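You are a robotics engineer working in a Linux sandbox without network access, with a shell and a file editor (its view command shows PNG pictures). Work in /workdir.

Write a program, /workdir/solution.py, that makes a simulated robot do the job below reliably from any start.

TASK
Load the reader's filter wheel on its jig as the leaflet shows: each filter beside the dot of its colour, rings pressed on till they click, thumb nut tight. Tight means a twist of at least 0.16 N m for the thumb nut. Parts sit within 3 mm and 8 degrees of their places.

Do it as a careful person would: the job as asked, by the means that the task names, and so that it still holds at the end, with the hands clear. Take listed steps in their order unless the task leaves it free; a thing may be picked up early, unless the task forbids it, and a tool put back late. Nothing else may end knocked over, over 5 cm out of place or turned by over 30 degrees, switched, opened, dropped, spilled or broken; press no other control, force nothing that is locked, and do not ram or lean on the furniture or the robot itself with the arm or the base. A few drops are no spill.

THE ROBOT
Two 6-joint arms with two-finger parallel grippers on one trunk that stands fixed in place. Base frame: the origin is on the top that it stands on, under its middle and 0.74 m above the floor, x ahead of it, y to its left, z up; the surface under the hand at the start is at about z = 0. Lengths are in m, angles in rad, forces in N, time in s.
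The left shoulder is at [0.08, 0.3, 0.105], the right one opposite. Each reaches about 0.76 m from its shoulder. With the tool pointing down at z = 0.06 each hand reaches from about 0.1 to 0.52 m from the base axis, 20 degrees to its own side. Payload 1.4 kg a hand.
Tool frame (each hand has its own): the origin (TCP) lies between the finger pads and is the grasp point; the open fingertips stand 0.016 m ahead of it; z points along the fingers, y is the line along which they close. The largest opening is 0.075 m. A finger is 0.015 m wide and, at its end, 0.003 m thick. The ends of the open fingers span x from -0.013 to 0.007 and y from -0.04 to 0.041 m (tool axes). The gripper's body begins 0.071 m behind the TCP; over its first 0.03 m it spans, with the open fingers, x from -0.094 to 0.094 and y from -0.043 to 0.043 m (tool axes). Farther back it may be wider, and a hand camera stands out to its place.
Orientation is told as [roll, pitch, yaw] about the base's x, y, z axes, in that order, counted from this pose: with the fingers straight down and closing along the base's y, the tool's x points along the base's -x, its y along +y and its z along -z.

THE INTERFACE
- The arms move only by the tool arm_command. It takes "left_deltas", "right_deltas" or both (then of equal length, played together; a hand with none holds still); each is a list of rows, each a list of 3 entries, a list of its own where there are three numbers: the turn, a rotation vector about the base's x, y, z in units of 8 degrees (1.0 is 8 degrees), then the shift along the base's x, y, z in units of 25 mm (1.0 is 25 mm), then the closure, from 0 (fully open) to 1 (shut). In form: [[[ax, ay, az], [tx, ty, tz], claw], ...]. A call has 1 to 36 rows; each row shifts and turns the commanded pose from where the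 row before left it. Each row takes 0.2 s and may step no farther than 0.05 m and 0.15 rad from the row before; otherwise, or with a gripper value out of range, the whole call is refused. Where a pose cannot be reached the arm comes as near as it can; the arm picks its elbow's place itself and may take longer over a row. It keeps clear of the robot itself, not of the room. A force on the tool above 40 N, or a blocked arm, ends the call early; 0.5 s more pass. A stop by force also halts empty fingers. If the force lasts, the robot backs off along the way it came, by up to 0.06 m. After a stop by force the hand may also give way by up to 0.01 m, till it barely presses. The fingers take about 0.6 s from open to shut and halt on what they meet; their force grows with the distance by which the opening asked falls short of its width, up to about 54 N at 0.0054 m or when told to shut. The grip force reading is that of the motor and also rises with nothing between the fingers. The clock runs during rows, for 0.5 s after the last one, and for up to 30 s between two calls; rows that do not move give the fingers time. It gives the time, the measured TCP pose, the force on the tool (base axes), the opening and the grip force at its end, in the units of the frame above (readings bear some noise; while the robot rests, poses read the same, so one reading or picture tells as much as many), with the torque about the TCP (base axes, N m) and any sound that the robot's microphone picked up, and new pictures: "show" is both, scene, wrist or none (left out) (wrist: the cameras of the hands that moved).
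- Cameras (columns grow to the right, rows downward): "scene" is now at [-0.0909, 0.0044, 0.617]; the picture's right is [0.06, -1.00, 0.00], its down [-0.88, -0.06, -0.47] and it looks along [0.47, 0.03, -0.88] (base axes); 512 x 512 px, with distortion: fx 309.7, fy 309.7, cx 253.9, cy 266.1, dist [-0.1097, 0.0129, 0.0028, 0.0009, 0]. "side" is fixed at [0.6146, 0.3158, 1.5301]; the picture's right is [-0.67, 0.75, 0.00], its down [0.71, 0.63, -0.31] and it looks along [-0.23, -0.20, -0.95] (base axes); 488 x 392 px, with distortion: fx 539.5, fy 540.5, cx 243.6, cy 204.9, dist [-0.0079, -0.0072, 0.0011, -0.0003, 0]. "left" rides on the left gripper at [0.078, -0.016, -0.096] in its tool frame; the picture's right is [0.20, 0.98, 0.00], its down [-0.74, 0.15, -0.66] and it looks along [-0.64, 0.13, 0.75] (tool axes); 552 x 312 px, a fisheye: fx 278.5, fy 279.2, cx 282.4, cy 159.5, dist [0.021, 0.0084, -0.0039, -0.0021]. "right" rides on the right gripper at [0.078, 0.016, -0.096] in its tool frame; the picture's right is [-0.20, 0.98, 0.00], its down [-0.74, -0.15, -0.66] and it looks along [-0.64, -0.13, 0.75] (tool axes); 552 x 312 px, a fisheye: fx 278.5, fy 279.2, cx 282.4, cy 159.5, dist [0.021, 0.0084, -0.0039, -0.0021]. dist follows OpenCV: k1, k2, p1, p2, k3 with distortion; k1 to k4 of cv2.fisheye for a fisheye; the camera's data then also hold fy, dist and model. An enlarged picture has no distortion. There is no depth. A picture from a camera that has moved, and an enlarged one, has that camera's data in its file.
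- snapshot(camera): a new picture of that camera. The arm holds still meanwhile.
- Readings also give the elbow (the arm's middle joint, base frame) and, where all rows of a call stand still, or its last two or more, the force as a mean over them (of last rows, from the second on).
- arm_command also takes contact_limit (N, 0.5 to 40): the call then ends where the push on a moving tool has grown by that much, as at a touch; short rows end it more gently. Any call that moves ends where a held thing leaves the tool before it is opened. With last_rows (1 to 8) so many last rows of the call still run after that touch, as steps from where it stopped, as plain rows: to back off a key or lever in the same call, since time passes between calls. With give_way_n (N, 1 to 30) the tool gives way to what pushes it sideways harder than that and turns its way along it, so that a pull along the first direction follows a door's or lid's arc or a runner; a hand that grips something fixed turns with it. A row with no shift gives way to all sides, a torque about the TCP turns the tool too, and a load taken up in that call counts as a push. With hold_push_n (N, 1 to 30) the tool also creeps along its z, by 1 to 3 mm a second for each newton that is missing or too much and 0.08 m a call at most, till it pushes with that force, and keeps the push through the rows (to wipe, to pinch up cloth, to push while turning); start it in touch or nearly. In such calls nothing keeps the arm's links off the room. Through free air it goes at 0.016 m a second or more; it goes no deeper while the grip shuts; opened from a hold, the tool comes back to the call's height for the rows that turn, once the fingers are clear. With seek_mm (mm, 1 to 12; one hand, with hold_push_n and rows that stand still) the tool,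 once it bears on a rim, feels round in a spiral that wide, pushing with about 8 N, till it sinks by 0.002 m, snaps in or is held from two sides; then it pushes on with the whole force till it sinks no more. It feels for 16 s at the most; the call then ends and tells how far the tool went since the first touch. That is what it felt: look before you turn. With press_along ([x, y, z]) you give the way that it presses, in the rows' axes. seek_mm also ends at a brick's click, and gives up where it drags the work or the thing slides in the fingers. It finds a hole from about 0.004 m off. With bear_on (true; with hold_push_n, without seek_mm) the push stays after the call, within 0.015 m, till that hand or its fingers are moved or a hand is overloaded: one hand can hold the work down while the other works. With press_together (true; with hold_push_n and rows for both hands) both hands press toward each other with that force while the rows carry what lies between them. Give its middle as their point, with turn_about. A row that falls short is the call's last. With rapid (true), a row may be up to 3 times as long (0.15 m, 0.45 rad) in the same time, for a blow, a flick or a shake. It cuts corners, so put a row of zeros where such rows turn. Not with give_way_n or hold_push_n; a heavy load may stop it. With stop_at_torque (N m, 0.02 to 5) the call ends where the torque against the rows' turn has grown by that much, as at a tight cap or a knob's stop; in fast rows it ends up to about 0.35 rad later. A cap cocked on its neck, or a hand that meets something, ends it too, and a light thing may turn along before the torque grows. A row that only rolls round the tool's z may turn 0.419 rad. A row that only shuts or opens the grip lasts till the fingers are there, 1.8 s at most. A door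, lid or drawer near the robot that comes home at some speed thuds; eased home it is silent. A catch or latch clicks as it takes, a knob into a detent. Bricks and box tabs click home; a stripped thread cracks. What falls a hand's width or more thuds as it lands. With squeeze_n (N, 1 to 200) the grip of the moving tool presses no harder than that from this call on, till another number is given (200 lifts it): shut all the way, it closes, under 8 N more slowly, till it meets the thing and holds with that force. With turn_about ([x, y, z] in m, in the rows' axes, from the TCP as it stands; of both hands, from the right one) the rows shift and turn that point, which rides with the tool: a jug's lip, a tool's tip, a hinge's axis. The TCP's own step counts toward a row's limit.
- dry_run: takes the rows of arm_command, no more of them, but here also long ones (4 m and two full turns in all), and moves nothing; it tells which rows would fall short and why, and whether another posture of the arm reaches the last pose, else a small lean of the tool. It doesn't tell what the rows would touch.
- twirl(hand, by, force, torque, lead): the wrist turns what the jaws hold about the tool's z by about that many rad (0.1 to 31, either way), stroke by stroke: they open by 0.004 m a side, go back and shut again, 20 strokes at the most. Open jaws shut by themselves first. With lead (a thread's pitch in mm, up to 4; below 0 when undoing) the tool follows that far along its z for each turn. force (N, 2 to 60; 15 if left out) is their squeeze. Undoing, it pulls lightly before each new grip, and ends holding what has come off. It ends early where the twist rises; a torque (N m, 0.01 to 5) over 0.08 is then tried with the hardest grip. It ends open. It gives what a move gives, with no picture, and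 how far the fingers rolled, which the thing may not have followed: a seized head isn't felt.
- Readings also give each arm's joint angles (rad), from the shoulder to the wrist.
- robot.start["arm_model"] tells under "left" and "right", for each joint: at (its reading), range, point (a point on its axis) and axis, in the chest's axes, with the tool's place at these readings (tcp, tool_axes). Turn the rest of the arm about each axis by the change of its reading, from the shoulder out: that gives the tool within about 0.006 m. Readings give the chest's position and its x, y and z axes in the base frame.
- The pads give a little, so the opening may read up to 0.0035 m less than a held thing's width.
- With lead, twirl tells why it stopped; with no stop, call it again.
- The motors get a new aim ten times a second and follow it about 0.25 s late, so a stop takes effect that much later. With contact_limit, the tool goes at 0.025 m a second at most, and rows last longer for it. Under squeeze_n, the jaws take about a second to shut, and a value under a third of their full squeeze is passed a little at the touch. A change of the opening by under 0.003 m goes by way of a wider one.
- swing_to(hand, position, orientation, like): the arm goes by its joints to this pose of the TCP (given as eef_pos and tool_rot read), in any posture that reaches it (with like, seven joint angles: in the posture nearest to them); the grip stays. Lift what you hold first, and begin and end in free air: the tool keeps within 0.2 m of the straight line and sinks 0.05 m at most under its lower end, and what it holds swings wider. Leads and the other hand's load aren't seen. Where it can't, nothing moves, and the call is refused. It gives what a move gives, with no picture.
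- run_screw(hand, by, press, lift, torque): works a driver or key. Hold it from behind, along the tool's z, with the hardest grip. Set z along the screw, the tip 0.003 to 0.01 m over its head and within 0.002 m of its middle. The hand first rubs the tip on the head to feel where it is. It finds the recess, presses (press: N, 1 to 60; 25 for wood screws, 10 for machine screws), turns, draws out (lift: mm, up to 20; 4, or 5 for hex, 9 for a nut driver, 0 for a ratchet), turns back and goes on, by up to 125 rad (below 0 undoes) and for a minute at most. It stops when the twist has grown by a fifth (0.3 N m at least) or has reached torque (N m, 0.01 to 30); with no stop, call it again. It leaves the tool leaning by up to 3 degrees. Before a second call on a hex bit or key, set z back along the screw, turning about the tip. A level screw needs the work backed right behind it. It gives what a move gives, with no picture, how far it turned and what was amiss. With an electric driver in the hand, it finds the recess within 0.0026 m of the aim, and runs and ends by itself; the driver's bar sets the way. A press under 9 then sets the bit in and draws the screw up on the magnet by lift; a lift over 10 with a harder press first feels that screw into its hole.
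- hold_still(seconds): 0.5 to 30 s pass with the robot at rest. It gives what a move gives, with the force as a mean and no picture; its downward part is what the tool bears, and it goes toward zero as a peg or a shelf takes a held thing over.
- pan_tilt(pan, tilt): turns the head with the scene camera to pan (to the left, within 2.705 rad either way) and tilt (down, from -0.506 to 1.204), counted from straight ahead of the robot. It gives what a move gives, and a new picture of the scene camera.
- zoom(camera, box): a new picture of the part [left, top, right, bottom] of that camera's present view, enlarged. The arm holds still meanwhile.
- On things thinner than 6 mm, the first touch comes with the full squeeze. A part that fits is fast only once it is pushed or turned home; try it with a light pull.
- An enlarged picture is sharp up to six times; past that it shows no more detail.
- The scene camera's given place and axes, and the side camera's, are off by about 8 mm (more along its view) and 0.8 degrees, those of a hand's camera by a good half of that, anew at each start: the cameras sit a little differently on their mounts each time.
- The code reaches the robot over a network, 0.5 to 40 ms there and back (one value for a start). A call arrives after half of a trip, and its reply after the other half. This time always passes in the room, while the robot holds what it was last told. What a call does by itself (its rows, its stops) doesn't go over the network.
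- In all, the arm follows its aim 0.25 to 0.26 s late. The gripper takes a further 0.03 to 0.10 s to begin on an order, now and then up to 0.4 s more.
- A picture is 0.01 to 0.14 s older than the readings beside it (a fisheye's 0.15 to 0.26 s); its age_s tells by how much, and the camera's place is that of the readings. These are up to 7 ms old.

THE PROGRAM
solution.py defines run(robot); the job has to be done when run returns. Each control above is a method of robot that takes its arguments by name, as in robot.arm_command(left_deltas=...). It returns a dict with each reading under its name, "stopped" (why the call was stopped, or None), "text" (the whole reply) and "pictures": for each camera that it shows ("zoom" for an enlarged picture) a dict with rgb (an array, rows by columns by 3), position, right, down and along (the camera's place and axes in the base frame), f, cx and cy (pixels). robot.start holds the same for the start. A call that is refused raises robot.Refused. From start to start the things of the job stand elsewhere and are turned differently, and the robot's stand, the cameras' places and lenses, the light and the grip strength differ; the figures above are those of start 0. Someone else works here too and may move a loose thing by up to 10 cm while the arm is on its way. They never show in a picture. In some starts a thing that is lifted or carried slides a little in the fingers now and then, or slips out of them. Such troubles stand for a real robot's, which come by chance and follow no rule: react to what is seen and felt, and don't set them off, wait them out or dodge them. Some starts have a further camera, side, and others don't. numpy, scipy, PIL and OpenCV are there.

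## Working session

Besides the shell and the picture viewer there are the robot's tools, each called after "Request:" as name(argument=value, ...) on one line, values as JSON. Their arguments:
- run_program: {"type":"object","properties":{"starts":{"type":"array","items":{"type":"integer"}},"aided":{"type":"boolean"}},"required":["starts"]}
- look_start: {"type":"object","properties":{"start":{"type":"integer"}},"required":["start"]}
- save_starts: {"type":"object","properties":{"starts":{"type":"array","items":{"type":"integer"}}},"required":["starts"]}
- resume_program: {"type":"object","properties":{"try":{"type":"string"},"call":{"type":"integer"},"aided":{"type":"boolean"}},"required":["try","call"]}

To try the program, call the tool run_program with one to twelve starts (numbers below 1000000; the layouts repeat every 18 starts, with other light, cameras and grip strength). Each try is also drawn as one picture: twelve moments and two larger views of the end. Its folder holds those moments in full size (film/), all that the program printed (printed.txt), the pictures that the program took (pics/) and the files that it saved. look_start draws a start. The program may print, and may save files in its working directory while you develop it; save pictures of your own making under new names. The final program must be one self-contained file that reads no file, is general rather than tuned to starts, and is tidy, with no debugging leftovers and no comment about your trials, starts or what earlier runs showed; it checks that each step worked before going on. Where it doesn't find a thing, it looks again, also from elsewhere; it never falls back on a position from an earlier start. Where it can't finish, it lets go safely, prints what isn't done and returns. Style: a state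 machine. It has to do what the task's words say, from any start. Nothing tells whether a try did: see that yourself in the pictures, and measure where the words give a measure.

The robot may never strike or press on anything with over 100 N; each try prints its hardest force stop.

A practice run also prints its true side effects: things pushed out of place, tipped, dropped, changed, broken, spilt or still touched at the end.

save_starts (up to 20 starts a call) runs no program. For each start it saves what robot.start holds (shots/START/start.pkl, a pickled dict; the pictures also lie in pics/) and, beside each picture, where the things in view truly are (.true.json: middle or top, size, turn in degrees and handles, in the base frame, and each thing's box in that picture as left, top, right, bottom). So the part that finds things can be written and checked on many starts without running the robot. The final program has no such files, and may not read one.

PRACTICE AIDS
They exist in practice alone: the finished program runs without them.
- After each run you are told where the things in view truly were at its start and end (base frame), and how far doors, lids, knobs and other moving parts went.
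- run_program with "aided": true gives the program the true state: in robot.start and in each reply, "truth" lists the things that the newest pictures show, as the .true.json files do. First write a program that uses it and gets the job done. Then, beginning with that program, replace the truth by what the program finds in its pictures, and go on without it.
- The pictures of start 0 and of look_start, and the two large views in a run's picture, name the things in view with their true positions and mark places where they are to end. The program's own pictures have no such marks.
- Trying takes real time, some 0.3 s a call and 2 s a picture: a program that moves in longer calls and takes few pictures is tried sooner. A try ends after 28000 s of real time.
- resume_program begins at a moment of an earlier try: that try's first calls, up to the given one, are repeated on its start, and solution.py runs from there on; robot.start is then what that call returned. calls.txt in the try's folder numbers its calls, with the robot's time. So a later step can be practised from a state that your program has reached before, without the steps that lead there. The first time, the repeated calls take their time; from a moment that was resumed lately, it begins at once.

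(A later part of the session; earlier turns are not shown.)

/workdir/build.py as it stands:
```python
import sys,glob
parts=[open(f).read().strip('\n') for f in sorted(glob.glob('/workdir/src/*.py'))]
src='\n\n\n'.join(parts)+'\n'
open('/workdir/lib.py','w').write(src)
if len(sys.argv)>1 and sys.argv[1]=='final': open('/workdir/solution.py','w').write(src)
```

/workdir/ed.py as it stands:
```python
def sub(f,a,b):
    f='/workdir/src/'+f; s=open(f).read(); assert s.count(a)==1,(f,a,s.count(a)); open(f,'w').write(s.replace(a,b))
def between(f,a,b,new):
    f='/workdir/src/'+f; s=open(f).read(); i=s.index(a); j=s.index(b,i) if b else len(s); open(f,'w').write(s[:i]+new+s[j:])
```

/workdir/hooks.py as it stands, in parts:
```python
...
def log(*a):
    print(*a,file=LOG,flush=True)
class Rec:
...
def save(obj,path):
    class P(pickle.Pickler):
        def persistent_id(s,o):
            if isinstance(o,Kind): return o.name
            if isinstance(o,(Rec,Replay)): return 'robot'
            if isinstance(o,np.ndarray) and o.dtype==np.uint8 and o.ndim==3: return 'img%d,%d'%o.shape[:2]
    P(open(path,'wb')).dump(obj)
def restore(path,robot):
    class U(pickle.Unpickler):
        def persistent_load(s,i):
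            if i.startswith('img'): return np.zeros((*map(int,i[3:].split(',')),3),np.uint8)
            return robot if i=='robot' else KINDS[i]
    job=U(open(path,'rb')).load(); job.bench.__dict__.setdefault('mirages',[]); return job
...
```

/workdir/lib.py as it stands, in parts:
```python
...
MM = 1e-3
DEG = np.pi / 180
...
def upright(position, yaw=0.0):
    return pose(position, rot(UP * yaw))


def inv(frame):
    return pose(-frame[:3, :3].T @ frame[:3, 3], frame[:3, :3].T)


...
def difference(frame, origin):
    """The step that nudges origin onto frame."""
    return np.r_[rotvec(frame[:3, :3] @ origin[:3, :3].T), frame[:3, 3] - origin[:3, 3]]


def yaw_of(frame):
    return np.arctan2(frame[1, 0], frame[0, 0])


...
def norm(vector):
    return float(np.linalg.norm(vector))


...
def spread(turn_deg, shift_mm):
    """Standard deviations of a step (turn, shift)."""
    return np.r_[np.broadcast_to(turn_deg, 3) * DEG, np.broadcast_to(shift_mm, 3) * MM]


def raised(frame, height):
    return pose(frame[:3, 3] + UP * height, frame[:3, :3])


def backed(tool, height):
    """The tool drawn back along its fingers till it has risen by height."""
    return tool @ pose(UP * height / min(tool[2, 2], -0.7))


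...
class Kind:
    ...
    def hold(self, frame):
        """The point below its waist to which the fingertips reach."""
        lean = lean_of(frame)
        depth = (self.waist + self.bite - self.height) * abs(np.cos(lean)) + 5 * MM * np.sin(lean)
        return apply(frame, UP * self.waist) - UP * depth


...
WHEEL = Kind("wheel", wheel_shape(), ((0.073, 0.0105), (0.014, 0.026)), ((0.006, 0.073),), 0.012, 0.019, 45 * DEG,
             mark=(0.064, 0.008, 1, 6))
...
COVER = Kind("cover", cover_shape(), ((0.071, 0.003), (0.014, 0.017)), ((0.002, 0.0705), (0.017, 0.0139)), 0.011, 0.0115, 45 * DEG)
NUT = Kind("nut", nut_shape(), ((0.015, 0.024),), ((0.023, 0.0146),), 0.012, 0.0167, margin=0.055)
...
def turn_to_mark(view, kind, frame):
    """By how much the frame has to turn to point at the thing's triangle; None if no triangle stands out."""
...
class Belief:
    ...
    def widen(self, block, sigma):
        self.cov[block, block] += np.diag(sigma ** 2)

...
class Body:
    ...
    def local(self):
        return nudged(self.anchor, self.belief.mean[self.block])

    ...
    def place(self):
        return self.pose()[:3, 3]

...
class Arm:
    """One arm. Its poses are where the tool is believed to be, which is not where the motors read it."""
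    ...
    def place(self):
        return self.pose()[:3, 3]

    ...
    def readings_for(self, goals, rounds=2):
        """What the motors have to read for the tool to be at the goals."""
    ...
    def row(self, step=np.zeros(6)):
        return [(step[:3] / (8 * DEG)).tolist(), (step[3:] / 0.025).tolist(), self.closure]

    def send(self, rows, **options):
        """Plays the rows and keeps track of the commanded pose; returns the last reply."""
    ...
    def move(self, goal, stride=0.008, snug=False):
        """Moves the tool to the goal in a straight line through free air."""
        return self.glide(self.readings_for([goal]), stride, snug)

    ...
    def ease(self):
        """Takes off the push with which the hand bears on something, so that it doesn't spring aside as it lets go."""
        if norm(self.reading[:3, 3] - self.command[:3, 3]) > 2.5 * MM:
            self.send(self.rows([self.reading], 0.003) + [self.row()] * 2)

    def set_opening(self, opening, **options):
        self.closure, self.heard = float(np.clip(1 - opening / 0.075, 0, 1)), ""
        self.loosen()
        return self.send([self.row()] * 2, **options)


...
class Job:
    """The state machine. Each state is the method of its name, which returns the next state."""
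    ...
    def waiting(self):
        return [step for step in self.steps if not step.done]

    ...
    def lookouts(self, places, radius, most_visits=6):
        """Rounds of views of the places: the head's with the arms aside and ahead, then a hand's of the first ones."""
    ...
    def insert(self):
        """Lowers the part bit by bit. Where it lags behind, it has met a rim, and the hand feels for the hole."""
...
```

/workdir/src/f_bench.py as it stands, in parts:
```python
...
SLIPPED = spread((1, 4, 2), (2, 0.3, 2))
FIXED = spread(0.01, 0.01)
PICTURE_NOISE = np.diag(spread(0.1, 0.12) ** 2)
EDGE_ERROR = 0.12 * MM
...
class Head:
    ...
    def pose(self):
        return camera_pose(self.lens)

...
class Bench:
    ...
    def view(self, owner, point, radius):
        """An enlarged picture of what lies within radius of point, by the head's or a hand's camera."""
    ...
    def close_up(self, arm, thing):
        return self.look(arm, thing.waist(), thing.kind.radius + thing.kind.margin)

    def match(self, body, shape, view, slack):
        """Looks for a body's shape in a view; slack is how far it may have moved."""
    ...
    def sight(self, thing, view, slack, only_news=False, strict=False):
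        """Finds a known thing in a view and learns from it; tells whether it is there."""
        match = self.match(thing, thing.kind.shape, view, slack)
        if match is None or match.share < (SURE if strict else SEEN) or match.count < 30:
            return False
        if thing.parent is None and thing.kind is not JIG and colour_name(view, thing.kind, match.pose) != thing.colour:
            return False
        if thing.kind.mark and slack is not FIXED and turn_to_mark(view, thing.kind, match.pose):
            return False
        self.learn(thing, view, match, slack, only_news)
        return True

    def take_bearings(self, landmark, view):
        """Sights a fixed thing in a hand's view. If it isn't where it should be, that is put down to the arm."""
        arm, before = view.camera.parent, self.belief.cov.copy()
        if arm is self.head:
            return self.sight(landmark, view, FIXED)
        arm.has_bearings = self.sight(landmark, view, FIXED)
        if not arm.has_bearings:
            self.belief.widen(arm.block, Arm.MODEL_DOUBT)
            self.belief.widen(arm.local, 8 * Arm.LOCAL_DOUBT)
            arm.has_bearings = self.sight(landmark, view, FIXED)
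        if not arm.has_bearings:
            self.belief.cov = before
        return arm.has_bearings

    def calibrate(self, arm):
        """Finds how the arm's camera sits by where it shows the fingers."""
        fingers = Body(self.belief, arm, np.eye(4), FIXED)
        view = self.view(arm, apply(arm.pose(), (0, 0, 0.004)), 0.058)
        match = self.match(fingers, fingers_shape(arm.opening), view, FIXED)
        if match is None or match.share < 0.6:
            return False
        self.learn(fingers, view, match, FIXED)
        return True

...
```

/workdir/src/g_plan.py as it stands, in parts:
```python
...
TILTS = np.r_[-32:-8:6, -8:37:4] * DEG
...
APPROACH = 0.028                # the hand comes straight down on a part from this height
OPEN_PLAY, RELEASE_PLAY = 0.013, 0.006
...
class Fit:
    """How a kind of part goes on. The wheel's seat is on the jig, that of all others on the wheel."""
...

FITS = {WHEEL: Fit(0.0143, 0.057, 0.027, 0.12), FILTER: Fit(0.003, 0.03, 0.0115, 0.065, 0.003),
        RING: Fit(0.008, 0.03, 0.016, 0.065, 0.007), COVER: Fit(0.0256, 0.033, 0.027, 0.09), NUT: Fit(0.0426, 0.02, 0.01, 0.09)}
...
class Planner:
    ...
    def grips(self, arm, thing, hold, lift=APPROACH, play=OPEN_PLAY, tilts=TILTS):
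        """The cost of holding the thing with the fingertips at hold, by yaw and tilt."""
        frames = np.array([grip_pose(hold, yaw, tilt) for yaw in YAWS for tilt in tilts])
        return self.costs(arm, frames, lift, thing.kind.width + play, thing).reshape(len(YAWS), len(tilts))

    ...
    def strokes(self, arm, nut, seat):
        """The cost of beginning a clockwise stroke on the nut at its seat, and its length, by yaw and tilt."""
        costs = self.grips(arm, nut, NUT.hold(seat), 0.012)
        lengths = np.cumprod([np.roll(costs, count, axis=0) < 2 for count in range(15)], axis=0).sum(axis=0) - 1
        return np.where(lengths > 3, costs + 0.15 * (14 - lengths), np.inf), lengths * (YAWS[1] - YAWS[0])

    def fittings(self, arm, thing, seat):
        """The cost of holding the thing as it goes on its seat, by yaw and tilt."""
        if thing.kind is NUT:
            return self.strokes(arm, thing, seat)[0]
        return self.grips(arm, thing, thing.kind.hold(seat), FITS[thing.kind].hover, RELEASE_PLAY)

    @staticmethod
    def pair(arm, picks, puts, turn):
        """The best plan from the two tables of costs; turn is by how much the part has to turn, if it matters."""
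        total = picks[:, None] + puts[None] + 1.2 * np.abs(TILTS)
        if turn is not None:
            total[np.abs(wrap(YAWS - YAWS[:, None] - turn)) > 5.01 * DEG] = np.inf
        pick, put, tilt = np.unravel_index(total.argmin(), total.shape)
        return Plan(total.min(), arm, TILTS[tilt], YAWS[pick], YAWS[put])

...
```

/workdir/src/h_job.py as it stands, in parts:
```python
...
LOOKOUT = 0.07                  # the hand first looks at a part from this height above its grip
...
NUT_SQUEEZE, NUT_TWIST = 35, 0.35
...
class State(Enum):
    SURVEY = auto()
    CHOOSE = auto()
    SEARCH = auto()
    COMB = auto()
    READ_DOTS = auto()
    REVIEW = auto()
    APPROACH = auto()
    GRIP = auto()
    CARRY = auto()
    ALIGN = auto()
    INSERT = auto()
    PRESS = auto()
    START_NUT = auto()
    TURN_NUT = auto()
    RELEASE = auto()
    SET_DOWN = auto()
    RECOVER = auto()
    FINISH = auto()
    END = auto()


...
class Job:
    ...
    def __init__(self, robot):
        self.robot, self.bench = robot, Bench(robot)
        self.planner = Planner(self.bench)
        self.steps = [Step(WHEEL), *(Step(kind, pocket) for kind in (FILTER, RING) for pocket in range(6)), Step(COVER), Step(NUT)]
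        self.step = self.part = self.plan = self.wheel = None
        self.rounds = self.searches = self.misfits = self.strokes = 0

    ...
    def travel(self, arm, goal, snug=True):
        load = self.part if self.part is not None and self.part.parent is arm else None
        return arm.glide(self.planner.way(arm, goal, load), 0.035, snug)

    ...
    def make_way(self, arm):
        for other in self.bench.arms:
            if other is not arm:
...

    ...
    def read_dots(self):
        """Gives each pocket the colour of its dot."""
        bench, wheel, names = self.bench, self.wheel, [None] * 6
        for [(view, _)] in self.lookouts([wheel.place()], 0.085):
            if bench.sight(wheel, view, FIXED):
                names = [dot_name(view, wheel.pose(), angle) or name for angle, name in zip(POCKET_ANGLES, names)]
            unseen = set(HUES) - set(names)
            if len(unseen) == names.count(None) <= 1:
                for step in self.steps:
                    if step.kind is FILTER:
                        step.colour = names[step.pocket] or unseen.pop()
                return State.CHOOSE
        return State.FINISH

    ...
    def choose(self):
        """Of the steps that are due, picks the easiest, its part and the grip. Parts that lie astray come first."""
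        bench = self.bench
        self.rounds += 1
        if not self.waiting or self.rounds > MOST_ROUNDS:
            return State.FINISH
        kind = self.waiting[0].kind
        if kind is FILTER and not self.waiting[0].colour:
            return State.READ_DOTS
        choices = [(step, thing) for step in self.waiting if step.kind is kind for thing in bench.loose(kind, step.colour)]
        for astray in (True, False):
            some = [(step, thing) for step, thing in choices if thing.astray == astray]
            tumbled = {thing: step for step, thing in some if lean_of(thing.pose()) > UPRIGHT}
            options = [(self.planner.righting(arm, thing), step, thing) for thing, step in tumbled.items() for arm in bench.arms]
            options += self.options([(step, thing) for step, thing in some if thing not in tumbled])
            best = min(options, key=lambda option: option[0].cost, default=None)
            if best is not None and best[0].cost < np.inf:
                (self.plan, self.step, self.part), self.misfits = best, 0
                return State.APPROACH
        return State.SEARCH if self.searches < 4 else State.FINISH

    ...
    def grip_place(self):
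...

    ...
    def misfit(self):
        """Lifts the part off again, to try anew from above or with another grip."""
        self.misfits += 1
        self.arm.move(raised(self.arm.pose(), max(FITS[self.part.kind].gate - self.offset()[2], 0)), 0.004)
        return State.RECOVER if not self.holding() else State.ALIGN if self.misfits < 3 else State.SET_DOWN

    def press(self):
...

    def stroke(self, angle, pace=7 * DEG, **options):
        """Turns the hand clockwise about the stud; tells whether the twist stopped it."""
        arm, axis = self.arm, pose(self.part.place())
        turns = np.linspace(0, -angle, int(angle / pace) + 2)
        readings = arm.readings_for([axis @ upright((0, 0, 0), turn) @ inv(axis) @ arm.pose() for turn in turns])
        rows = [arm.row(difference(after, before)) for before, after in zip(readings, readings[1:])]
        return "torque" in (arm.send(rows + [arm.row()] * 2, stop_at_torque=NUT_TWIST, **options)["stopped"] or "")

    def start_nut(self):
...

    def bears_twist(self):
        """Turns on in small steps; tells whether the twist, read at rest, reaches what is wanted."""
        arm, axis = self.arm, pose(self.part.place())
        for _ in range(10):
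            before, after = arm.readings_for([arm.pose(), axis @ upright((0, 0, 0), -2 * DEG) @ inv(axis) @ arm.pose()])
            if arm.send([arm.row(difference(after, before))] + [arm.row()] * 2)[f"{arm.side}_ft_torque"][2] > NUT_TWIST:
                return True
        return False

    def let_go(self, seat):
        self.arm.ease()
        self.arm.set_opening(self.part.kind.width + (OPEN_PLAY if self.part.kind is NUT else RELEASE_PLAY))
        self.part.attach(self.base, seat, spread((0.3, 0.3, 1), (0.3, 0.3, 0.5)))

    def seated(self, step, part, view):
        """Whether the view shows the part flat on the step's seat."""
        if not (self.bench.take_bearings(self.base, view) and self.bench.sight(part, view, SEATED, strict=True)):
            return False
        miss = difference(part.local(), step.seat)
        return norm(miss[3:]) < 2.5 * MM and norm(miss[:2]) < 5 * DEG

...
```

```bash
cd /workdir; cat src/a_geom.py; sed -n 36,95p src/f_bench.py; cat hooks.py | head -150; cat dev.py drop.py
```

```text
from dataclasses import dataclass
from enum import Enum, auto
from itertools import product

import cv2
import numpy as np
from scipy.spatial.transform import Rotation

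MM = 1e-3
DEG = np.pi / 180
UP = np.array([0.0, 0.0, 1.0])
TOOL_DOWN = np.diag([-1.0, 1.0, -1.0])
UPRIGHT = 7 * DEG               # a part that leans by more counts as tumbled


# ---------------------------------------------------------------- poses (4 x 4 matrices)

def rot(vector):
    return cv2.Rodrigues(np.asarray(vector, float).reshape(3, 1))[0]


def rotvec(matrix):
    return Rotation.from_matrix(matrix[:3, :3]).as_rotvec()


def pose(position=(0, 0, 0), rotation=None):
    out = np.eye(4)
    out[:3, 3] = position
    if rotation is not None:
        out[:3, :3] = rotation
    return out


def upright(position, yaw=0.0):
    return pose(position, rot(UP * yaw))


def inv(frame):
    return pose(-frame[:3, :3].T @ frame[:3, 3], frame[:3, :3].T)


def apply(frame, points):
    return np.asarray(points, float) @ frame[:3, :3].T + frame[:3, 3]


def nudged(frame, step):
    """The frame turned by step[:3] about its own origin and shifted by step[3:]."""
    return pose(frame[:3, 3] + step[3:], rot(step[:3]) @ frame[:3, :3])


def difference(frame, origin):
    """The step that nudges origin onto frame."""
    return np.r_[rotvec(frame[:3, :3] @ origin[:3, :3].T), frame[:3, 3] - origin[:3, 3]]


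def yaw_of(frame):
    return np.arctan2(frame[1, 0], frame[0, 0])


def lean_of(frame):
    return np.arccos(np.clip(frame[2, 2], -1, 1))


def wrap(angle):
    return (angle + np.pi) % (2 * np.pi) - np.pi


def heading(angle):
    return np.array([np.cos(angle), np.sin(angle), 0.0])


def norm(vector):
    return float(np.linalg.norm(vector))


def tool_rotation(yaw, tilt):
    """Fingers down and closing level, then leaning by tilt so that they point along yaw."""
    return rot(UP * yaw) @ rot([0, -tilt, 0]) @ TOOL_DOWN


def skew(vector):
    x, y, z = vector
    return np.array([[0, -z, y], [z, 0, -x], [-y, x, 0]])


def carried(lever):
    """Maps a step (turn, shift) about one point to the same step about a point lever away."""
    out = np.eye(6)
    out[3:, :3] = -skew(lever)
    return out


def turned(rotation):
    """Maps a step (turn, shift) from a frame's own axes to the axes that it is given in."""
    return np.kron(np.eye(2), rotation[:3, :3])


def spread(turn_deg, shift_mm):
    """Standard deviations of a step (turn, shift)."""
    return np.r_[np.broadcast_to(turn_deg, 3) * DEG, np.broadcast_to(shift_mm, 3) * MM]


def raised(frame, height):
    return pose(frame[:3, 3] + UP * height, frame[:3, :3])


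def backed(tool, height):
    """The tool drawn back along its fingers till it has risen by height."""
    return tool @ pose(UP * height / min(tool[2, 2], -0.7))


def ring_of_points(frame, radius, height):
    angles = np.arange(24) * 15 * DEG
    return apply(frame, np.c_[radius * np.cos(angles), radius * np.sin(angles), np.full(24, height)])


def spread_over(frames, points):
    return np.einsum("nij,kj->nki", frames[:, :3, :3], points) + frames[:, None, :3, 3]
        tilt = np.clip(np.arctan2(-way[2], norm(way[:2])), 0, 1.2)
        lens = self.robot.pan_tilt(pan=float(np.arctan2(way[1], way[0])), tilt=float(tilt))["pictures"]["scene"]
        matrix = np.array([[lens["f"], 0, lens["cx"]], [0, lens["f"], lens["cy"]], [0, 0, 1]])
        self.lens = lens
        return View({**lens, "rgb": cv2.undistort(lens["rgb"], matrix, np.array(lens.get("dist", np.zeros(5))))}, self.camera)

    def sees(self, point):
        middle = np.array(self.lens["rgb"].shape[1::-1]) / 2
        return (np.abs(lens_pixel(self.lens, apply(inv(self.pose()), point)) - middle) < middle / 2).all()


class Clutter:
    """A map, in the jig's frame, of where something that isn't part of the job stands on the table."""

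    CELL, REACH, HEIGHT = 4 * MM, 1.0, 0.135

    def __init__(self, jig, views, things, feet):
        ticks = np.arange(-self.REACH, self.REACH, self.CELL)
        cells = np.stack(np.meshgrid(ticks, ticks, [0.0], indexing="ij"), axis=-1)[:, :, 0]
        places, x, y = apply(jig.pose(), cells), cells[..., 0], cells[..., 1]
        eye = views[0].pose[:3, 3]
        # The jig, its leaflet, the parts and the arms' flat feet are known by name.
        known = (np.abs(x) < 0.1) & (np.abs(y) < 0.11) | (x < -0.11) & (np.abs(y) < 0.24)
        beside = np.zeros(known.shape, bool)
        for foot in feet:
            known |= (np.abs(places - foot) < (0.1, 0.15, 1)).all(axis=-1)
        for thing in things:
            shadow = (thing.place() - eye) * (1, 1, 0) * thing.kind.height / eye[2] / 2
            gap = np.linalg.norm(places - thing.place() - shadow, axis=-1) - thing.kind.radius - norm(shadow)
            known, beside = known | (gap < 4 * MM), beside | (gap < (0.07 if thing is jig else 0.02))
        taken = ~known & ~self.bare(views, places, beside & ~known)
        solid = cv2.morphologyEx(taken.astype(np.uint8), cv2.MORPH_OPEN, np.ones((3, 3), np.uint8))
        outside, inside = (cv2.distanceTransform(mask, cv2.DIST_L2, 5) for mask in (1 - solid, solid))
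        self.jig, self.distances = jig, (outside - inside) * self.CELL

    @staticmethod
    def bare(views, places, sample):
        """The places where some view shows the table, whose tint is the commonest among the sample."""
        shown, light = [], []
        for view in views:
            view.pose = view.mount @ view.camera.local()
            pixels = view.pixels(places)
            shown.append(view.shows(pixels.reshape(-1, 2)).reshape(sample.shape))
            light.append(np.log(np.maximum(view.sample(pixels), 1)))
        shown, light = np.array(shown), np.array(light)
        tints = light[..., ::2] - light[..., 1:2]
        some = tints[shown & sample][::(shown & sample).sum() // 800 + 1]
        commonest = some[(np.linalg.norm(some - some[:, None], axis=-1) < 0.05).sum(axis=0).argmax()]
        alike = shown & (np.linalg.norm(tints - commonest, axis=-1) < 0.09)
        return (alike & (light[..., 1] > np.median(light[alike & sample, 1]) - 0.6)).any(axis=0)

    def gaps(self, points):
        local = apply(inv(self.jig.pose()), points)
        cell = np.clip(np.round((local[..., :2] + self.REACH) / self.CELL).astype(int), 0, len(self.distances) - 1)
        return to_block(self.distances[cell[..., 0], cell[..., 1]], local[..., 2] - self.HEIGHT)


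def to_block(sideways, above):
    """The distance from a block that stands on the table, below zero inside it."""
    return np.where((sideways > 0) & (above > 0), np.hypot(sideways, above), np.maximum(sideways, above))
"""development only: logging, overlays, replay"""
import pickle, numpy as np, cv2, os, time
import lib
from lib import *
np.set_printoptions(suppress=True,linewidth=220,precision=2)
LOG=open('log.txt','a') if os.path.basename(os.getcwd())!='workdir' else None
def log(*a):
    print(*a,file=LOG,flush=True)
class Rec:
    def __init__(s,robot):
        s.r=robot; s.start=robot.start; s.Refused=robot.Refused; s.n=0; s.f=open('calls.pkl','wb'); s.dump('start',{},robot.start)
    def dump(s,n,k,r):
        r=dict(r); r['pictures']={c:{**p,'rgb':cv2.imencode('.png',p['rgb'],[cv2.IMWRITE_PNG_COMPRESSION,1])[1]} for c,p in r.get('pictures',{}).items()}
        pickle.dump((n,k,r),s.f); s.f.flush()
    def __getattr__(s,n):
        if n.startswith('__'): raise AttributeError(n)
        f=getattr(s.r,n)
        def g(**k):
            r=f(**k); s.n+=1; s.dump(n,k,r); Rec.count=s.n
            return r
        return g
    def __reduce__(s): return (int,())
Rec.count=0
def calls(run):
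    out=[]; f=open(run+'/calls.pkl','rb')
    while True:
        try: n,k,r=pickle.load(f)
        except EOFError: return out
        out.append((n,k,r))
def decode(r):
    r=dict(r); r['pictures']={c:{**p,'rgb':cv2.imdecode(p['rgb'],1)} for c,p in r['pictures'].items()}; return r
class Done(Exception): pass
class Replay:
    class Refused(Exception): pass
    def __init__(s,run): s.c=calls(run); s.start=decode(s.c[0][2]); s.n=0
    def __getattr__(s,n):
        if n.startswith('__'): raise AttributeError(n)
        def g(**k):
            s.n+=1; Rec.count=s.n
            if s.n>=len(s.c) or s.c[s.n][0]!=n: raise Done(f'call {s.n} {n}')
            return decode(s.c[s.n][2])
        return g
    def __reduce__(s): return (int,())
OUT='ov'; DRAW=True; _last=[None,None,None]
def overlay(view,m,frame,tag):
    if not DRAW: return
    os.makedirs(OUT,exist_ok=True)
    if _last[0] is not view: _last[:]=view,np.clip(view.image[:,:,::-1]*1.25,0,255).astype(np.uint8).copy(),0
    im=_last[1]; px,n,_=m.outline(frame)
    if len(px):
        o,c=view.edges_across(px,n,2)
        for (u,v),g in zip(px,(abs(o)<1)&(c>2.5)): cv2.circle(im,(int(u*16),int(v*16)),14,(0,255,0) if g else (0,0,255),-1,cv2.LINE_AA,4)
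    _last[2]+=1; cv2.putText(im,tag,(4,16*_last[2]),0,.5,(0,255,255),1,cv2.LINE_AA)
    cv2.imwrite(f'{OUT}/{Rec.count:04d}.jpg',im,[cv2.IMWRITE_JPEG_QUALITY,92])
NAMES={id(k.shape):k.name for k in (JIG,WHEEL,FILTER,RING,COVER,NUT)}
_best=Matcher.best
def best(s):
    m=_best(s)
    if QUIET: return m
    nm=NAMES.get(id(s.shape),'fingers')
    if m is None: log(f'  [{Rec.count}] match {nm} none'); return m
    d=difference(m.pose,s.guess)
    log(f'  [{Rec.count}] match {nm} share {m.share:.2f} n {m.count:.0f} at',m.pose[:3,3]*1e3,'d',d[:3]/DEG,d[3:]*1e3,'rest',m.rest[3:]*1e3)
    overlay(s.view,s,m.pose,f'{Rec.count} {nm} {m.share:.2f}')
    return m
Matcher.best=best
KINDS={k.name:k for k in (JIG,WHEEL,FILTER,RING,COVER,NUT)}
def save(obj,path):
    class P(pickle.Pickler):
        def persistent_id(s,o):
            if isinstance(o,Kind): return o.name
            if isinstance(o,(Rec,Replay)): return 'robot'
            if isinstance(o,np.ndarray) and o.dtype==np.uint8 and o.ndim==3: return 'img%d,%d'%o.shape[:2]
    P(open(path,'wb')).dump(obj)
def restore(path,robot):
    class U(pickle.Unpickler):
        def persistent_load(s,i):
            if i.startswith('img'): return np.zeros((*map(int,i[3:].split(',')),3),np.uint8)
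            return robot if i=='robot' else KINDS[i]
    job=U(open(path,'rb')).load(); job.bench.__dict__.setdefault('mirages',[]); return job
_send=Arm.send
def send(s,rows,**k):
    r=_send(s,rows,**k)
    extra={a:b for a,b in r.items() if 'joints allow' not in a and not a.startswith(('left_','right_')) and a not in ('time_s','text','pictures','stopped','chest position','chest axes','head pan, tilt','truth','stops so far')}
    log(f'[{Rec.count}] t={r["time_s"]} {s.side} rows {len(rows)}',k,'at',s.place()*1e3,'yaw %.0f lean %.1f'%(hand_yaw(s.pose())/DEG,180-lean_of(s.pose())/DEG),'open %.1f'%(s.opening*1e3),'lag %.1f %.1f'%(norm(difference(s.reading,s.command)[3:])*1e3,norm(difference(s.reading,s.command)[:3])/DEG),'F',s.force,'M',r[s.side+'_ft_torque'],r['stopped'] or '',extra or '')
    return r
Arm.send=send
import lib as _lib
SAVE_STATES=('choose',)
def _wrap(name):
    f=getattr(Job,name)
    def g(s):
        if name in SAVE_STATES and not isinstance(s.robot,Replay): save(s,f'ck{Rec.count}.pkl')
        t0=time.process_time(); log(f'=== [{Rec.count}] {name.upper()}',s.step.name if s.step and name not in('choose','search','comb') else '')
        r=f(s)
        if name=='choose' and r is State.APPROACH:
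            p=s.plan; log('PLAN',s.step.name,'<-',s.part.name,s.part.place()*1e3,p.arm.side,'lean %.0f'%(lean_of(s.part.pose())/DEG) if s.part.astray else '','cost %.2f tilt %.0f pick %.0f put %s'%(p.cost,p.tilt/DEG,p.pick_yaw/DEG,p.put_yaw if p.put_yaw is None else round(p.put_yaw/DEG)),'' if p.halt is None else ('HALT',p.halt.place*1e3,round(p.halt.yaw/DEG)),'cpu %.1f'%(time.process_time()-t0))
        if name in('survey','search','comb'):
            for t in s.bench.things:
                if t.parent is None: log('FOUND',t.name,t.place()*1e3,round(yaw_of(t.pose())/DEG,1),'lean %.0f'%(lean_of(t.pose())/DEG))
            if name=='survey' and s.bench.clutter: cv2.imwrite('clutter.png',((s.bench.clutter.distances<0)*255).astype(np.uint8))
        if name=='read_dots': log('DOTS',[x.colour for x in s.steps if x.kind is FILTER])
        if name in('align','insert','release','start_nut','turn_nut'): log('  OFFSET',s.offset()*1e3)
        log('   ->',r.name)
        return r
    setattr(Job,name,g)
for _s in State:
    if _s is not State.END: _wrap(_s.name.lower())
_inspect=Job.inspect
def inspect(s):
    r=_inspect(s); log('  OFF',r,s.offset()*1e3,'lean %.1f'%(lean_of(s.part.pose())/DEG),'held',s.part.local()[:3,3]*1e3); return r
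Job.inspect=inspect
def resume(robot,run,n,state='CHOOSE'):
    log("RESUMED",n); robot=Rec(robot); robot.n=Rec.count=n; job=restore(f'/workdir/runs/{run}/ck{n}.pkl',robot); job.run(State[state]); return job
MEAS=[]
_learn=Bench.learn
def learn(s,body,view,match,slack,only_news=False):
    arm=view.camera.parent
    if isinstance(body,Thing) and isinstance(arm,Arm) and not isinstance(body.parent,Arm):
        MEAS.append(dict(n=Rec.count,side=arm.side,joints=arm.joints,reading=arm.reading,name=body.name,loose=body.parent is None,rel=inv(view.pose)@nudged(match.pose,match.rest),
                    noise=match.noise.copy(),at=match.pose,mount=view.camera.local(),opening=arm.opening))
    return _learn(s,body,view,match,slack,only_news)
Bench.learn=learn

QUIET=False
_comb=Bench.comb
def comb(s,view,middle,reach,kind,colours):
    global QUIET
    QUIET=True; n=len(s.things); t0=time.process_time()
    try: r=_comb(s,view,middle,reach,kind,colours)
    finally: QUIET=False
    t=s.things[-1] if len(s.things)>n else None
    log(f'  [{Rec.count}] comb {kind.name} at',middle*1e3,'cpu %.1f'%(time.process_time()-t0),'nothing' if t is None else (t.name,t.waist()*1e3,'lean %.0f az %.0f'%(lean_of(t.pose())/DEG,np.arctan2(t.pose()[1,2],t.pose()[0,2])/DEG)))
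    if t is not None: overlay(view,Matcher(view,kind.shape,None,None),t.pose(),f'{Rec.count} comb')
    return r
Bench.comb=comb
_halt_for=Planner.halt_for
def halt_for(s,arm,thing):
    h=_halt_for(s,arm,thing); log('  HALT slant %.0f'%(slant_of(thing.local())/DEG),h and (h.place*1e3,'cost %.1f yaw %.0f tilt %.0f pitch %.0f'%(h.cost,h.yaw/DEG,h.tilt/DEG,h.pitch/DEG))); return h
Planner.halt_for=halt_for
_update=Belief.update
def update(s,effect,miss,noise):
    x=s.surprise(effect,miss,noise)
    if x>20 and not QUIET: log(f'  [{Rec.count}] SURPRISE {x:.0f}',miss[:3]/DEG,miss[3:]*1e3)
    _update(s,effect,miss,noise)
Belief.update=update
import sys
sys.path.insert(0,'/workdir')
from hooks import *
def run(robot):
    job=Job(Rec(robot))
    try: job.run()
    finally: save(job,'job.pkl'); pickle.dump(MEAS,open('meas.pkl','wb'))
"""development: making strays"""
from hooks import *
def fetch(job,part,tilt=None):
    pl=job.planner; best=None
    for arm in job.bench.arms:
        c=pl.grips(arm,part,part.kind.hold(part.pose()))+(1.2*abs(TILTS) if tilt is None else 3*abs(TILTS-tilt*DEG)); i,j=np.unravel_index(c.argmin(),c.shape)
        if best is None or c.min()<best.cost: best=Plan(c.min(),arm,TILTS[j],YAWS[i],YAWS[i])
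    job.plan,job.part=best,part; job.step=next(s for s in job.waiting if s.kind is part.kind)
    assert job.approach() is State.GRIP; job.grip(); return best
def drop(job,place,tilt,twist=0):
    arm=job.arm; az=arm.chain.azimuth(np.array(place))+twist*DEG
    R=tool_rotation(az,tilt*DEG); goal=pose(place,R); job.travel(arm,goal,snug=False)
    arm.set_opening(0.06); job.bench.forget(job.part); job.travel(arm,raised(arm.pose(),.03),snug=False)
```

```bash
cd /workdir; cat ed.py; cat > tmp/e1.py <<'E'
from ed import *
sub('src/g_plan.py','Fit(0.0143, 0.057, 0.027, 0.12)','Fit(0.015, 0.056, 0.026, 0.12)')
sub('src/g_plan.py','''        """The cost of holding the thing as it goes on its seat, by yaw and tilt."""
        if thing.kind is NUT:
            return self.strokes(arm, thing, seat)[0]
        return self.grips(arm, thing, thing.kind.hold(seat), FITS[thing.kind].hover, RELEASE_PLAY)
''','''        """The cost of holding the thing as it goes on its seat, by yaw and tilt. A low hand judges distances badly."""
        if thing.kind is NUT:
            return self.strokes(arm, thing, seat)[0]
        low = (np.maximum(np.abs(TILTS) - 24 * DEG, 0) / (8 * DEG)) ** 2
        return self.grips(arm, thing, thing.kind.hold(seat), FITS[thing.kind].hover, RELEASE_PLAY) + low
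''')
sub('src/f_bench.py','''FIXED = spread(0.01, 0.01)
''','''TURNED = spread((0.01, 0.01, 2), 0.01)
FIXED = spread(0.01, 0.01)
''')
sub('src/f_bench.py','''        if thing.kind.mark and slack is not FIXED and turn_to_mark(view, thing.kind, match.pose):
''','''        if thing.kind.mark and slack[3:].max() > MM and turn_to_mark(view, thing.kind, match.pose):
''')
between('src/f_bench.py','    def take_bearings','    def calibrate','''    def take_bearings(self, landmark, view):
        """Sights the jig or the wheel on it. If a hand doesn't see it where it should be, that is put down to the arm."""
        arm, before = view.camera.parent, self.belief.cov.copy()
        slack = FIXED if landmark is self.jig else TURNED
        if arm is self.head:
            return self.sight(landmark, view, slack)
        arm.has_bearings = self.sight(landmark, view, slack)
        if not arm.has_bearings:
            self.belief.widen(arm.block, Arm.MODEL_DOUBT)
            self.belief.widen(arm.local, 8 * Arm.LOCAL_DOUBT)
            arm.has_bearings = self.sight(landmark, view, slack)
        if not arm.has_bearings:
            self.belief.cov = before
        return arm.has_bearings

''')
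f='src/h_job.py'
sub(f,'''    REVIEW = auto()
''','''    REVIEW = auto()
    TRUE_UP = auto()
''')
sub(f,'self.rounds = self.searches = self.misfits = self.strokes = 0','self.rounds = self.searches = self.misfits = self.truings = self.strokes = 0')
sub(f,'if bench.sight(wheel, view, FIXED):','if bench.take_bearings(wheel, view):')
sub(f,'''            return State.READ_DOTS
''','''            return State.READ_DOTS
        if kind is COVER and abs(yaw_of(self.wheel.local())) > 2 * DEG and self.truings < 2:
            return State.TRUE_UP
''')
sub(f,'''    def stroke(self, angle, pace=7 * DEG, **options):
        """Turns the hand clockwise about the stud; tells whether the twist stopped it."""
        arm, axis = self.arm, pose(self.part.place())
        turns = np.linspace(0, -angle, int(angle / pace) + 2)
        readings = arm.readings_for([axis @ upright((0, 0, 0), turn) @ inv(axis) @ arm.pose() for turn in turns])
        rows = [arm.row(difference(after, before)) for before, after in zip(readings, readings[1:])]
        return "torque" in (arm.send(rows + [arm.row()] * 2, stop_at_torque=NUT_TWIST, **options)["stopped"] or "")
''','''    def twist(self, angle, **options):
        """Turns the hand about the stud, anticlockwise by angle; returns the reply."""
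        arm, axis = self.arm, pose(self.part.place())
        turns = np.linspace(0, angle, int(abs(angle) / (7 * DEG)) + 2)
        readings = arm.readings_for([axis @ upright((0, 0, 0), turn) @ inv(axis) @ arm.pose() for turn in turns])
        rows = [arm.row(difference(after, before)) for before, after in zip(readings, readings[1:])]
        return arm.send(rows + [arm.row()] * 2, **options)

    def true_up(self):
        """The wheel has been turned within its play on the spindle: turns it back by its hub."""
        bench, wheel = self.bench, self.wheel
        self.truings += 1
        tables = {arm: self.planner.grips(arm, wheel, WHEEL.hold(wheel.pose())) for arm in bench.arms}
        plan = min((self.planner.pair(arm, costs, costs, 0) for arm, costs in tables.items()), key=lambda plan: plan.cost)
        if plan.cost == np.inf:
            return State.CHOOSE
        self.plan, self.step, self.part, arm = plan, self.steps[0], wheel, plan.arm
        self.make_way(arm)
        arm.closure = 1 - (WHEEL.width + OPEN_PLAY) / 0.075
        for goal in (backed(self.grip_place(), LOOKOUT), raised(self.grip_place(), APPROACH)):
            if not (self.travel(arm, goal) and bench.take_bearings(wheel, bench.close_up(arm, wheel))):
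                return State.RECOVER
        if not arm.move(self.grip_place()):
            return State.RECOVER
        arm.set_opening(0)
        self.twist(-yaw_of(wheel.local()))
        arm.ease()
        arm.set_opening(WHEEL.width + OPEN_PLAY)
        self.travel(arm, raised(arm.pose(), APPROACH), snug=False)
        bench.belief.widen(wheel.block, 2 * TURNED)
        bench.take_bearings(wheel, bench.close_up(arm, wheel))
        return State.CHOOSE

    def stroke(self, angle, **options):
        """Turns the nut clockwise; tells whether the twist stopped it."""
        return "torque" in (self.twist(-angle, stop_at_torque=NUT_TWIST, **options)["stopped"] or "")
''')
between(f,'    def bears_twist','    def let_go','''    def bears_twist(self):
        """Turns on in small steps; tells whether the twist, read at rest, reaches what is wanted."""
        return any(self.twist(-2 * DEG)[f"{self.arm.side}_ft_torque"][2] > NUT_TWIST for _ in range(10))

''')
sub(f,'''        self.misfits += 1
        self.arm.move(raised(self.arm.pose(), max(''','''        self.misfits += 1
        if self.wheel is not None:
            self.bench.belief.widen(self.wheel.block, TURNED)
        self.arm.move(raised(self.arm.pose(), max(''')
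sub(f,'return norm(miss[3:]) < 2.5 * MM and norm(miss[:2]) < 5 * DEG','return norm(miss[3:]) < 2.8 * MM and norm(miss[:2]) < 5 * DEG')
E
PYTHONPATH=. python3 tmp/e1.py && python3 build.py && ls runs/045_start22/ck427.pkl
```

```text
def sub(f,a,b):
    f='/workdir/src/'+f; s=open(f).read(); assert s.count(a)==1,(f,a,s.count(a)); open(f,'w').write(s.replace(a,b))
def between(f,a,b,new):
    f='/workdir/src/'+f; s=open(f).read(); i=s.index(a); j=s.index(b,i) if b else len(s); open(f,'w').write(s[:i]+new+s[j:])Traceback (most recent call last):
  File "/workdir/tmp/e1.py", line 2, in <module>
    sub('src/g_plan.py','Fit(0.0143, 0.057, 0.027, 0.12)','Fit(0.015, 0.056, 0.026, 0.12)')
    ~~~^^^^^^^^^^^^^^^^^^^^^^^^^^^^^^^^^^^^^^^^^^^^^^^^^^^^^^^^^^^^^^^^^^^^^^^^^^^^^^^^^^^^
  File "/workdir/ed.py", line 2, in sub
    f='/workdir/src/'+f; s=open(f).read(); assert s.count(a)==1,(f,a,s.count(a)); open(f,'w').write(s.replace(a,b))
                           ~~~~^^^
FileNotFoundError: [Errno 2] No such file or directory: '/workdir/src/src/g_plan.py'
```

```bash
cd /workdir; sed -i "s#'src/#'#g" tmp/e1.py; PYTHONPATH=. python3 tmp/e1.py && python3 build.py && cat > tmp/res.py <<'E'
import sys
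sys.path.insert(0,'/workdir')
from hooks import *
def run(robot):
    log("RESUMED",427); robot=Rec(robot); robot.n=Rec.count=427; job=restore('/workdir/runs/045_start22/ck427.pkl',robot)
    job.truings=0
    b=job.bench; w=job.wheel
    b.belief.widen(w.block,3*TURNED)
    for [(view,_)] in job.lookouts([w.place()],0.12,0):
        b.sight(b.jig,view,FIXED); b.take_bearings(w,view); log('WHEEL YAW',yaw_of(w.local())/DEG); break
    job.run(State.CHOOSE)
    log('WHEEL YAW',yaw_of(w.local())/DEG)
E
cp tmp/res.py solution.py; sed -n 425,430p runs/045_start22/calls.txt
```

```text
425 980.2 s arm_command
426 981.9 s arm_command
427 982.0 s zoom
428 988.4 s arm_command
429 988.4 s zoom
430 992.0 s arm_command
```

```bash
cd /workdir; cat > tmp/res.py <<'E'
import sys
sys.path.insert(0,'/workdir')
from hooks import *
def run(robot):
    job=Job(Rec(robot))
    _choose=Job.choose; done=[]
    def choose(s):
        if s.waiting and s.waiting[0].kind is COVER:
            log('WHEEL YAW',yaw_of(s.wheel.local())/DEG)
            if not done:
                done.append(1); tw=Job.twist; sign=1 if s.bench.jig.place()[1]>0.2 else -1
                Job.twist=lambda s,a,**k: tw(s,sign*6*DEG,**k)
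                s.true_up(); Job.twist=tw; s.truings=0
                log('WHEEL YAW after push',yaw_of(s.wheel.local())/DEG)
        return _choose(s)
    Job.choose=choose
    try: job.run()
    finally: save(job,'job.pkl')
    log('WHEEL YAW',yaw_of(job.wheel.local())/DEG)
E
cp tmp/res.py solution.py
```

```text
(no output)
```

Request:
run_program(starts=[29,40])

```text
start 29: the program ran to its end; ended at 887 s after 430 calls; force stops 0; side effects: none; picture: runs/046_start29/film.png
truly, at the start (base frame, m): filter wheel middle [0.13, 0.627, 0.013], turned -60.0 degrees; purple filter middle [0.187, 0.354, 0.009], turned -66.0 degrees; blue filter middle [0.198, 0.446, 0.009], turned -58.0 degrees; green filter middle [0.308, 0.161, 0.009], turned -103.0 degrees; yellow filter middle [0.21, 0.123, 0.009], turned 76.0 degrees; orange filter middle [0.234, 0.263, 0.009], turned 7.0 degrees; red filter middle [0.249, 0.312, 0.009], turned -90.0 degrees; dust cover middle [0.425, 0.76, 0.009], turned -94.0 degrees; retaining ring middle [0.348, 0.334, 0.008], turned -70.0 degrees; retaining ring middle [0.418, 0.262, 0.008], turned -32.0 degrees; retaining ring middle [0.297, 0.086, 0.008], turned -40.0 degrees; retaining ring middle [0.421, 0.351, 0.008], turned 90.0 degrees; retaining ring middle [0.544, 0.186, 0.008], turned 31.0 degrees; retaining ring middle [0.295, 0.257, 0.008], turned 14.0 degrees; thumb nut middle [0.382, 0.585, 0.012], turned 159.0 degrees; rotor leaflet middle [0.571, -0.29, 0.133], turned -90.0 degrees
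truly, at the end (base frame, m): filter wheel middle [0.337, 0.47, 0.027], turned -89.0 degrees; purple filter middle [0.337, 0.419, 0.026], turned -95.0 degrees; blue filter middle [0.382, 0.444, 0.026], turned -86.0 degrees; green filter middle [0.382, 0.497, 0.026], turned -42.0 degrees; yellow filter middle [0.337, 0.522, 0.026], turned 117.0 degrees; orange filter middle [0.292, 0.496, 0.026], turned 59.0 degrees; red filter middle [0.292, 0.444, 0.026], turned -58.0 degrees; dust cover middle [0.337, 0.469, 0.049], turned -114.0 degrees; retaining ring middle [0.292, 0.496, 0.03], turned -28.0 degrees; retaining ring middle [0.336, 0.522, 0.03], turned 9.0 degrees; retaining ring middle [0.382, 0.497, 0.03], turned -99.0 degrees; retaining ring middle [0.382, 0.445, 0.03], turned 111.0 degrees; retaining ring middle [0.338, 0.418, 0.03], turned 42.0 degrees; retaining ring middle [0.292, 0.444, 0.03], turned 65.0 degrees; thumb nut middle [0.337, 0.47, 0.069], turned 136.0 degrees; rotor bucket middle [0.202, -0.455, 0.045], turned -90.0 degrees
The filter wheel is loaded.

start 40: the program ran to its end; ended at 985 s after 445 calls; force stops 0; side effects: none; picture: runs/046_start40/film.png
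truly, at the start (base frame, m): filter wheel middle [0.205, 0.227, 0.013], turned -87.0 degrees; purple filter middle [0.316, -0.233, 0.009], turned 0.0 degrees; blue filter middle [0.181, -0.038, 0.009], turned 160.0 degrees; green filter middle [0.251, -0.368, 0.009], turned -125.0 degrees; yellow filter middle [0.211, -0.279, 0.009], turned -59.0 degrees; orange filter middle [0.106, -0.2, 0.009], turned -95.0 degrees; red filter middle [0.261, -0.151, 0.009], turned -23.0 degrees; dust cover middle [0.424, 0.24, 0.009], turned -96.0 degrees; retaining ring middle [0.33, -0.107, 0.008], turned -116.0 degrees; retaining ring middle [0.414, -0.223, 0.008], turned -174.0 degrees; retaining ring middle [0.36, -0.336, 0.008], turned 59.0 degrees; retaining ring middle [0.459, -0.135, 0.008], turned -22.0 degrees; retaining ring middle [0.601, -0.244, 0.008], turned -149.0 degrees; retaining ring middle [0.485, -0.33, 0.008], turned 16.0 degrees; thumb nut middle [0.487, 0.051, 0.012], turned -88.0 degrees; red sample tube middle [0.268, -0.431, 0.065], turned -90.0 degrees
truly, at the end (base frame, m): filter wheel middle [0.387, 0.02, 0.027], turned -91.0 degrees; purple filter middle [0.386, -0.032, 0.026], turned 29.0 degrees; blue filter middle [0.431, -0.007, 0.026], turned -171.0 degrees; green filter middle [0.432, 0.045, 0.026], turned 104.0 degrees; yellow filter middle [0.388, 0.072, 0.026], turned 21.0 degrees; orange filter middle [0.342, 0.046, 0.026], turned -76.0 degrees; red filter middle [0.341, -0.006, 0.026], turned -14.0 degrees; dust cover middle [0.386, 0.02, 0.049], turned -126.0 degrees; retaining ring middle [0.386, -0.032, 0.03], turned -107.0 degrees; retaining ring middle [0.341, -0.006, 0.03], turned -135.0 degrees; retaining ring middle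 [0.431, -0.007, 0.03], turned 88.0 degrees; retaining ring middle [0.342, 0.046, 0.03], turned 7.0 degrees; retaining ring middle [0.432, 0.045, 0.03], turned -130.0 degrees; retaining ring middle [0.387, 0.072, 0.03], turned 64.0 degrees; thumb nut middle [0.387, 0.02, 0.069], turned -121.0 degrees; tube block middle [0.267, -0.495, 0.025], turned -90.0 degrees
The filter wheel is loaded.
```

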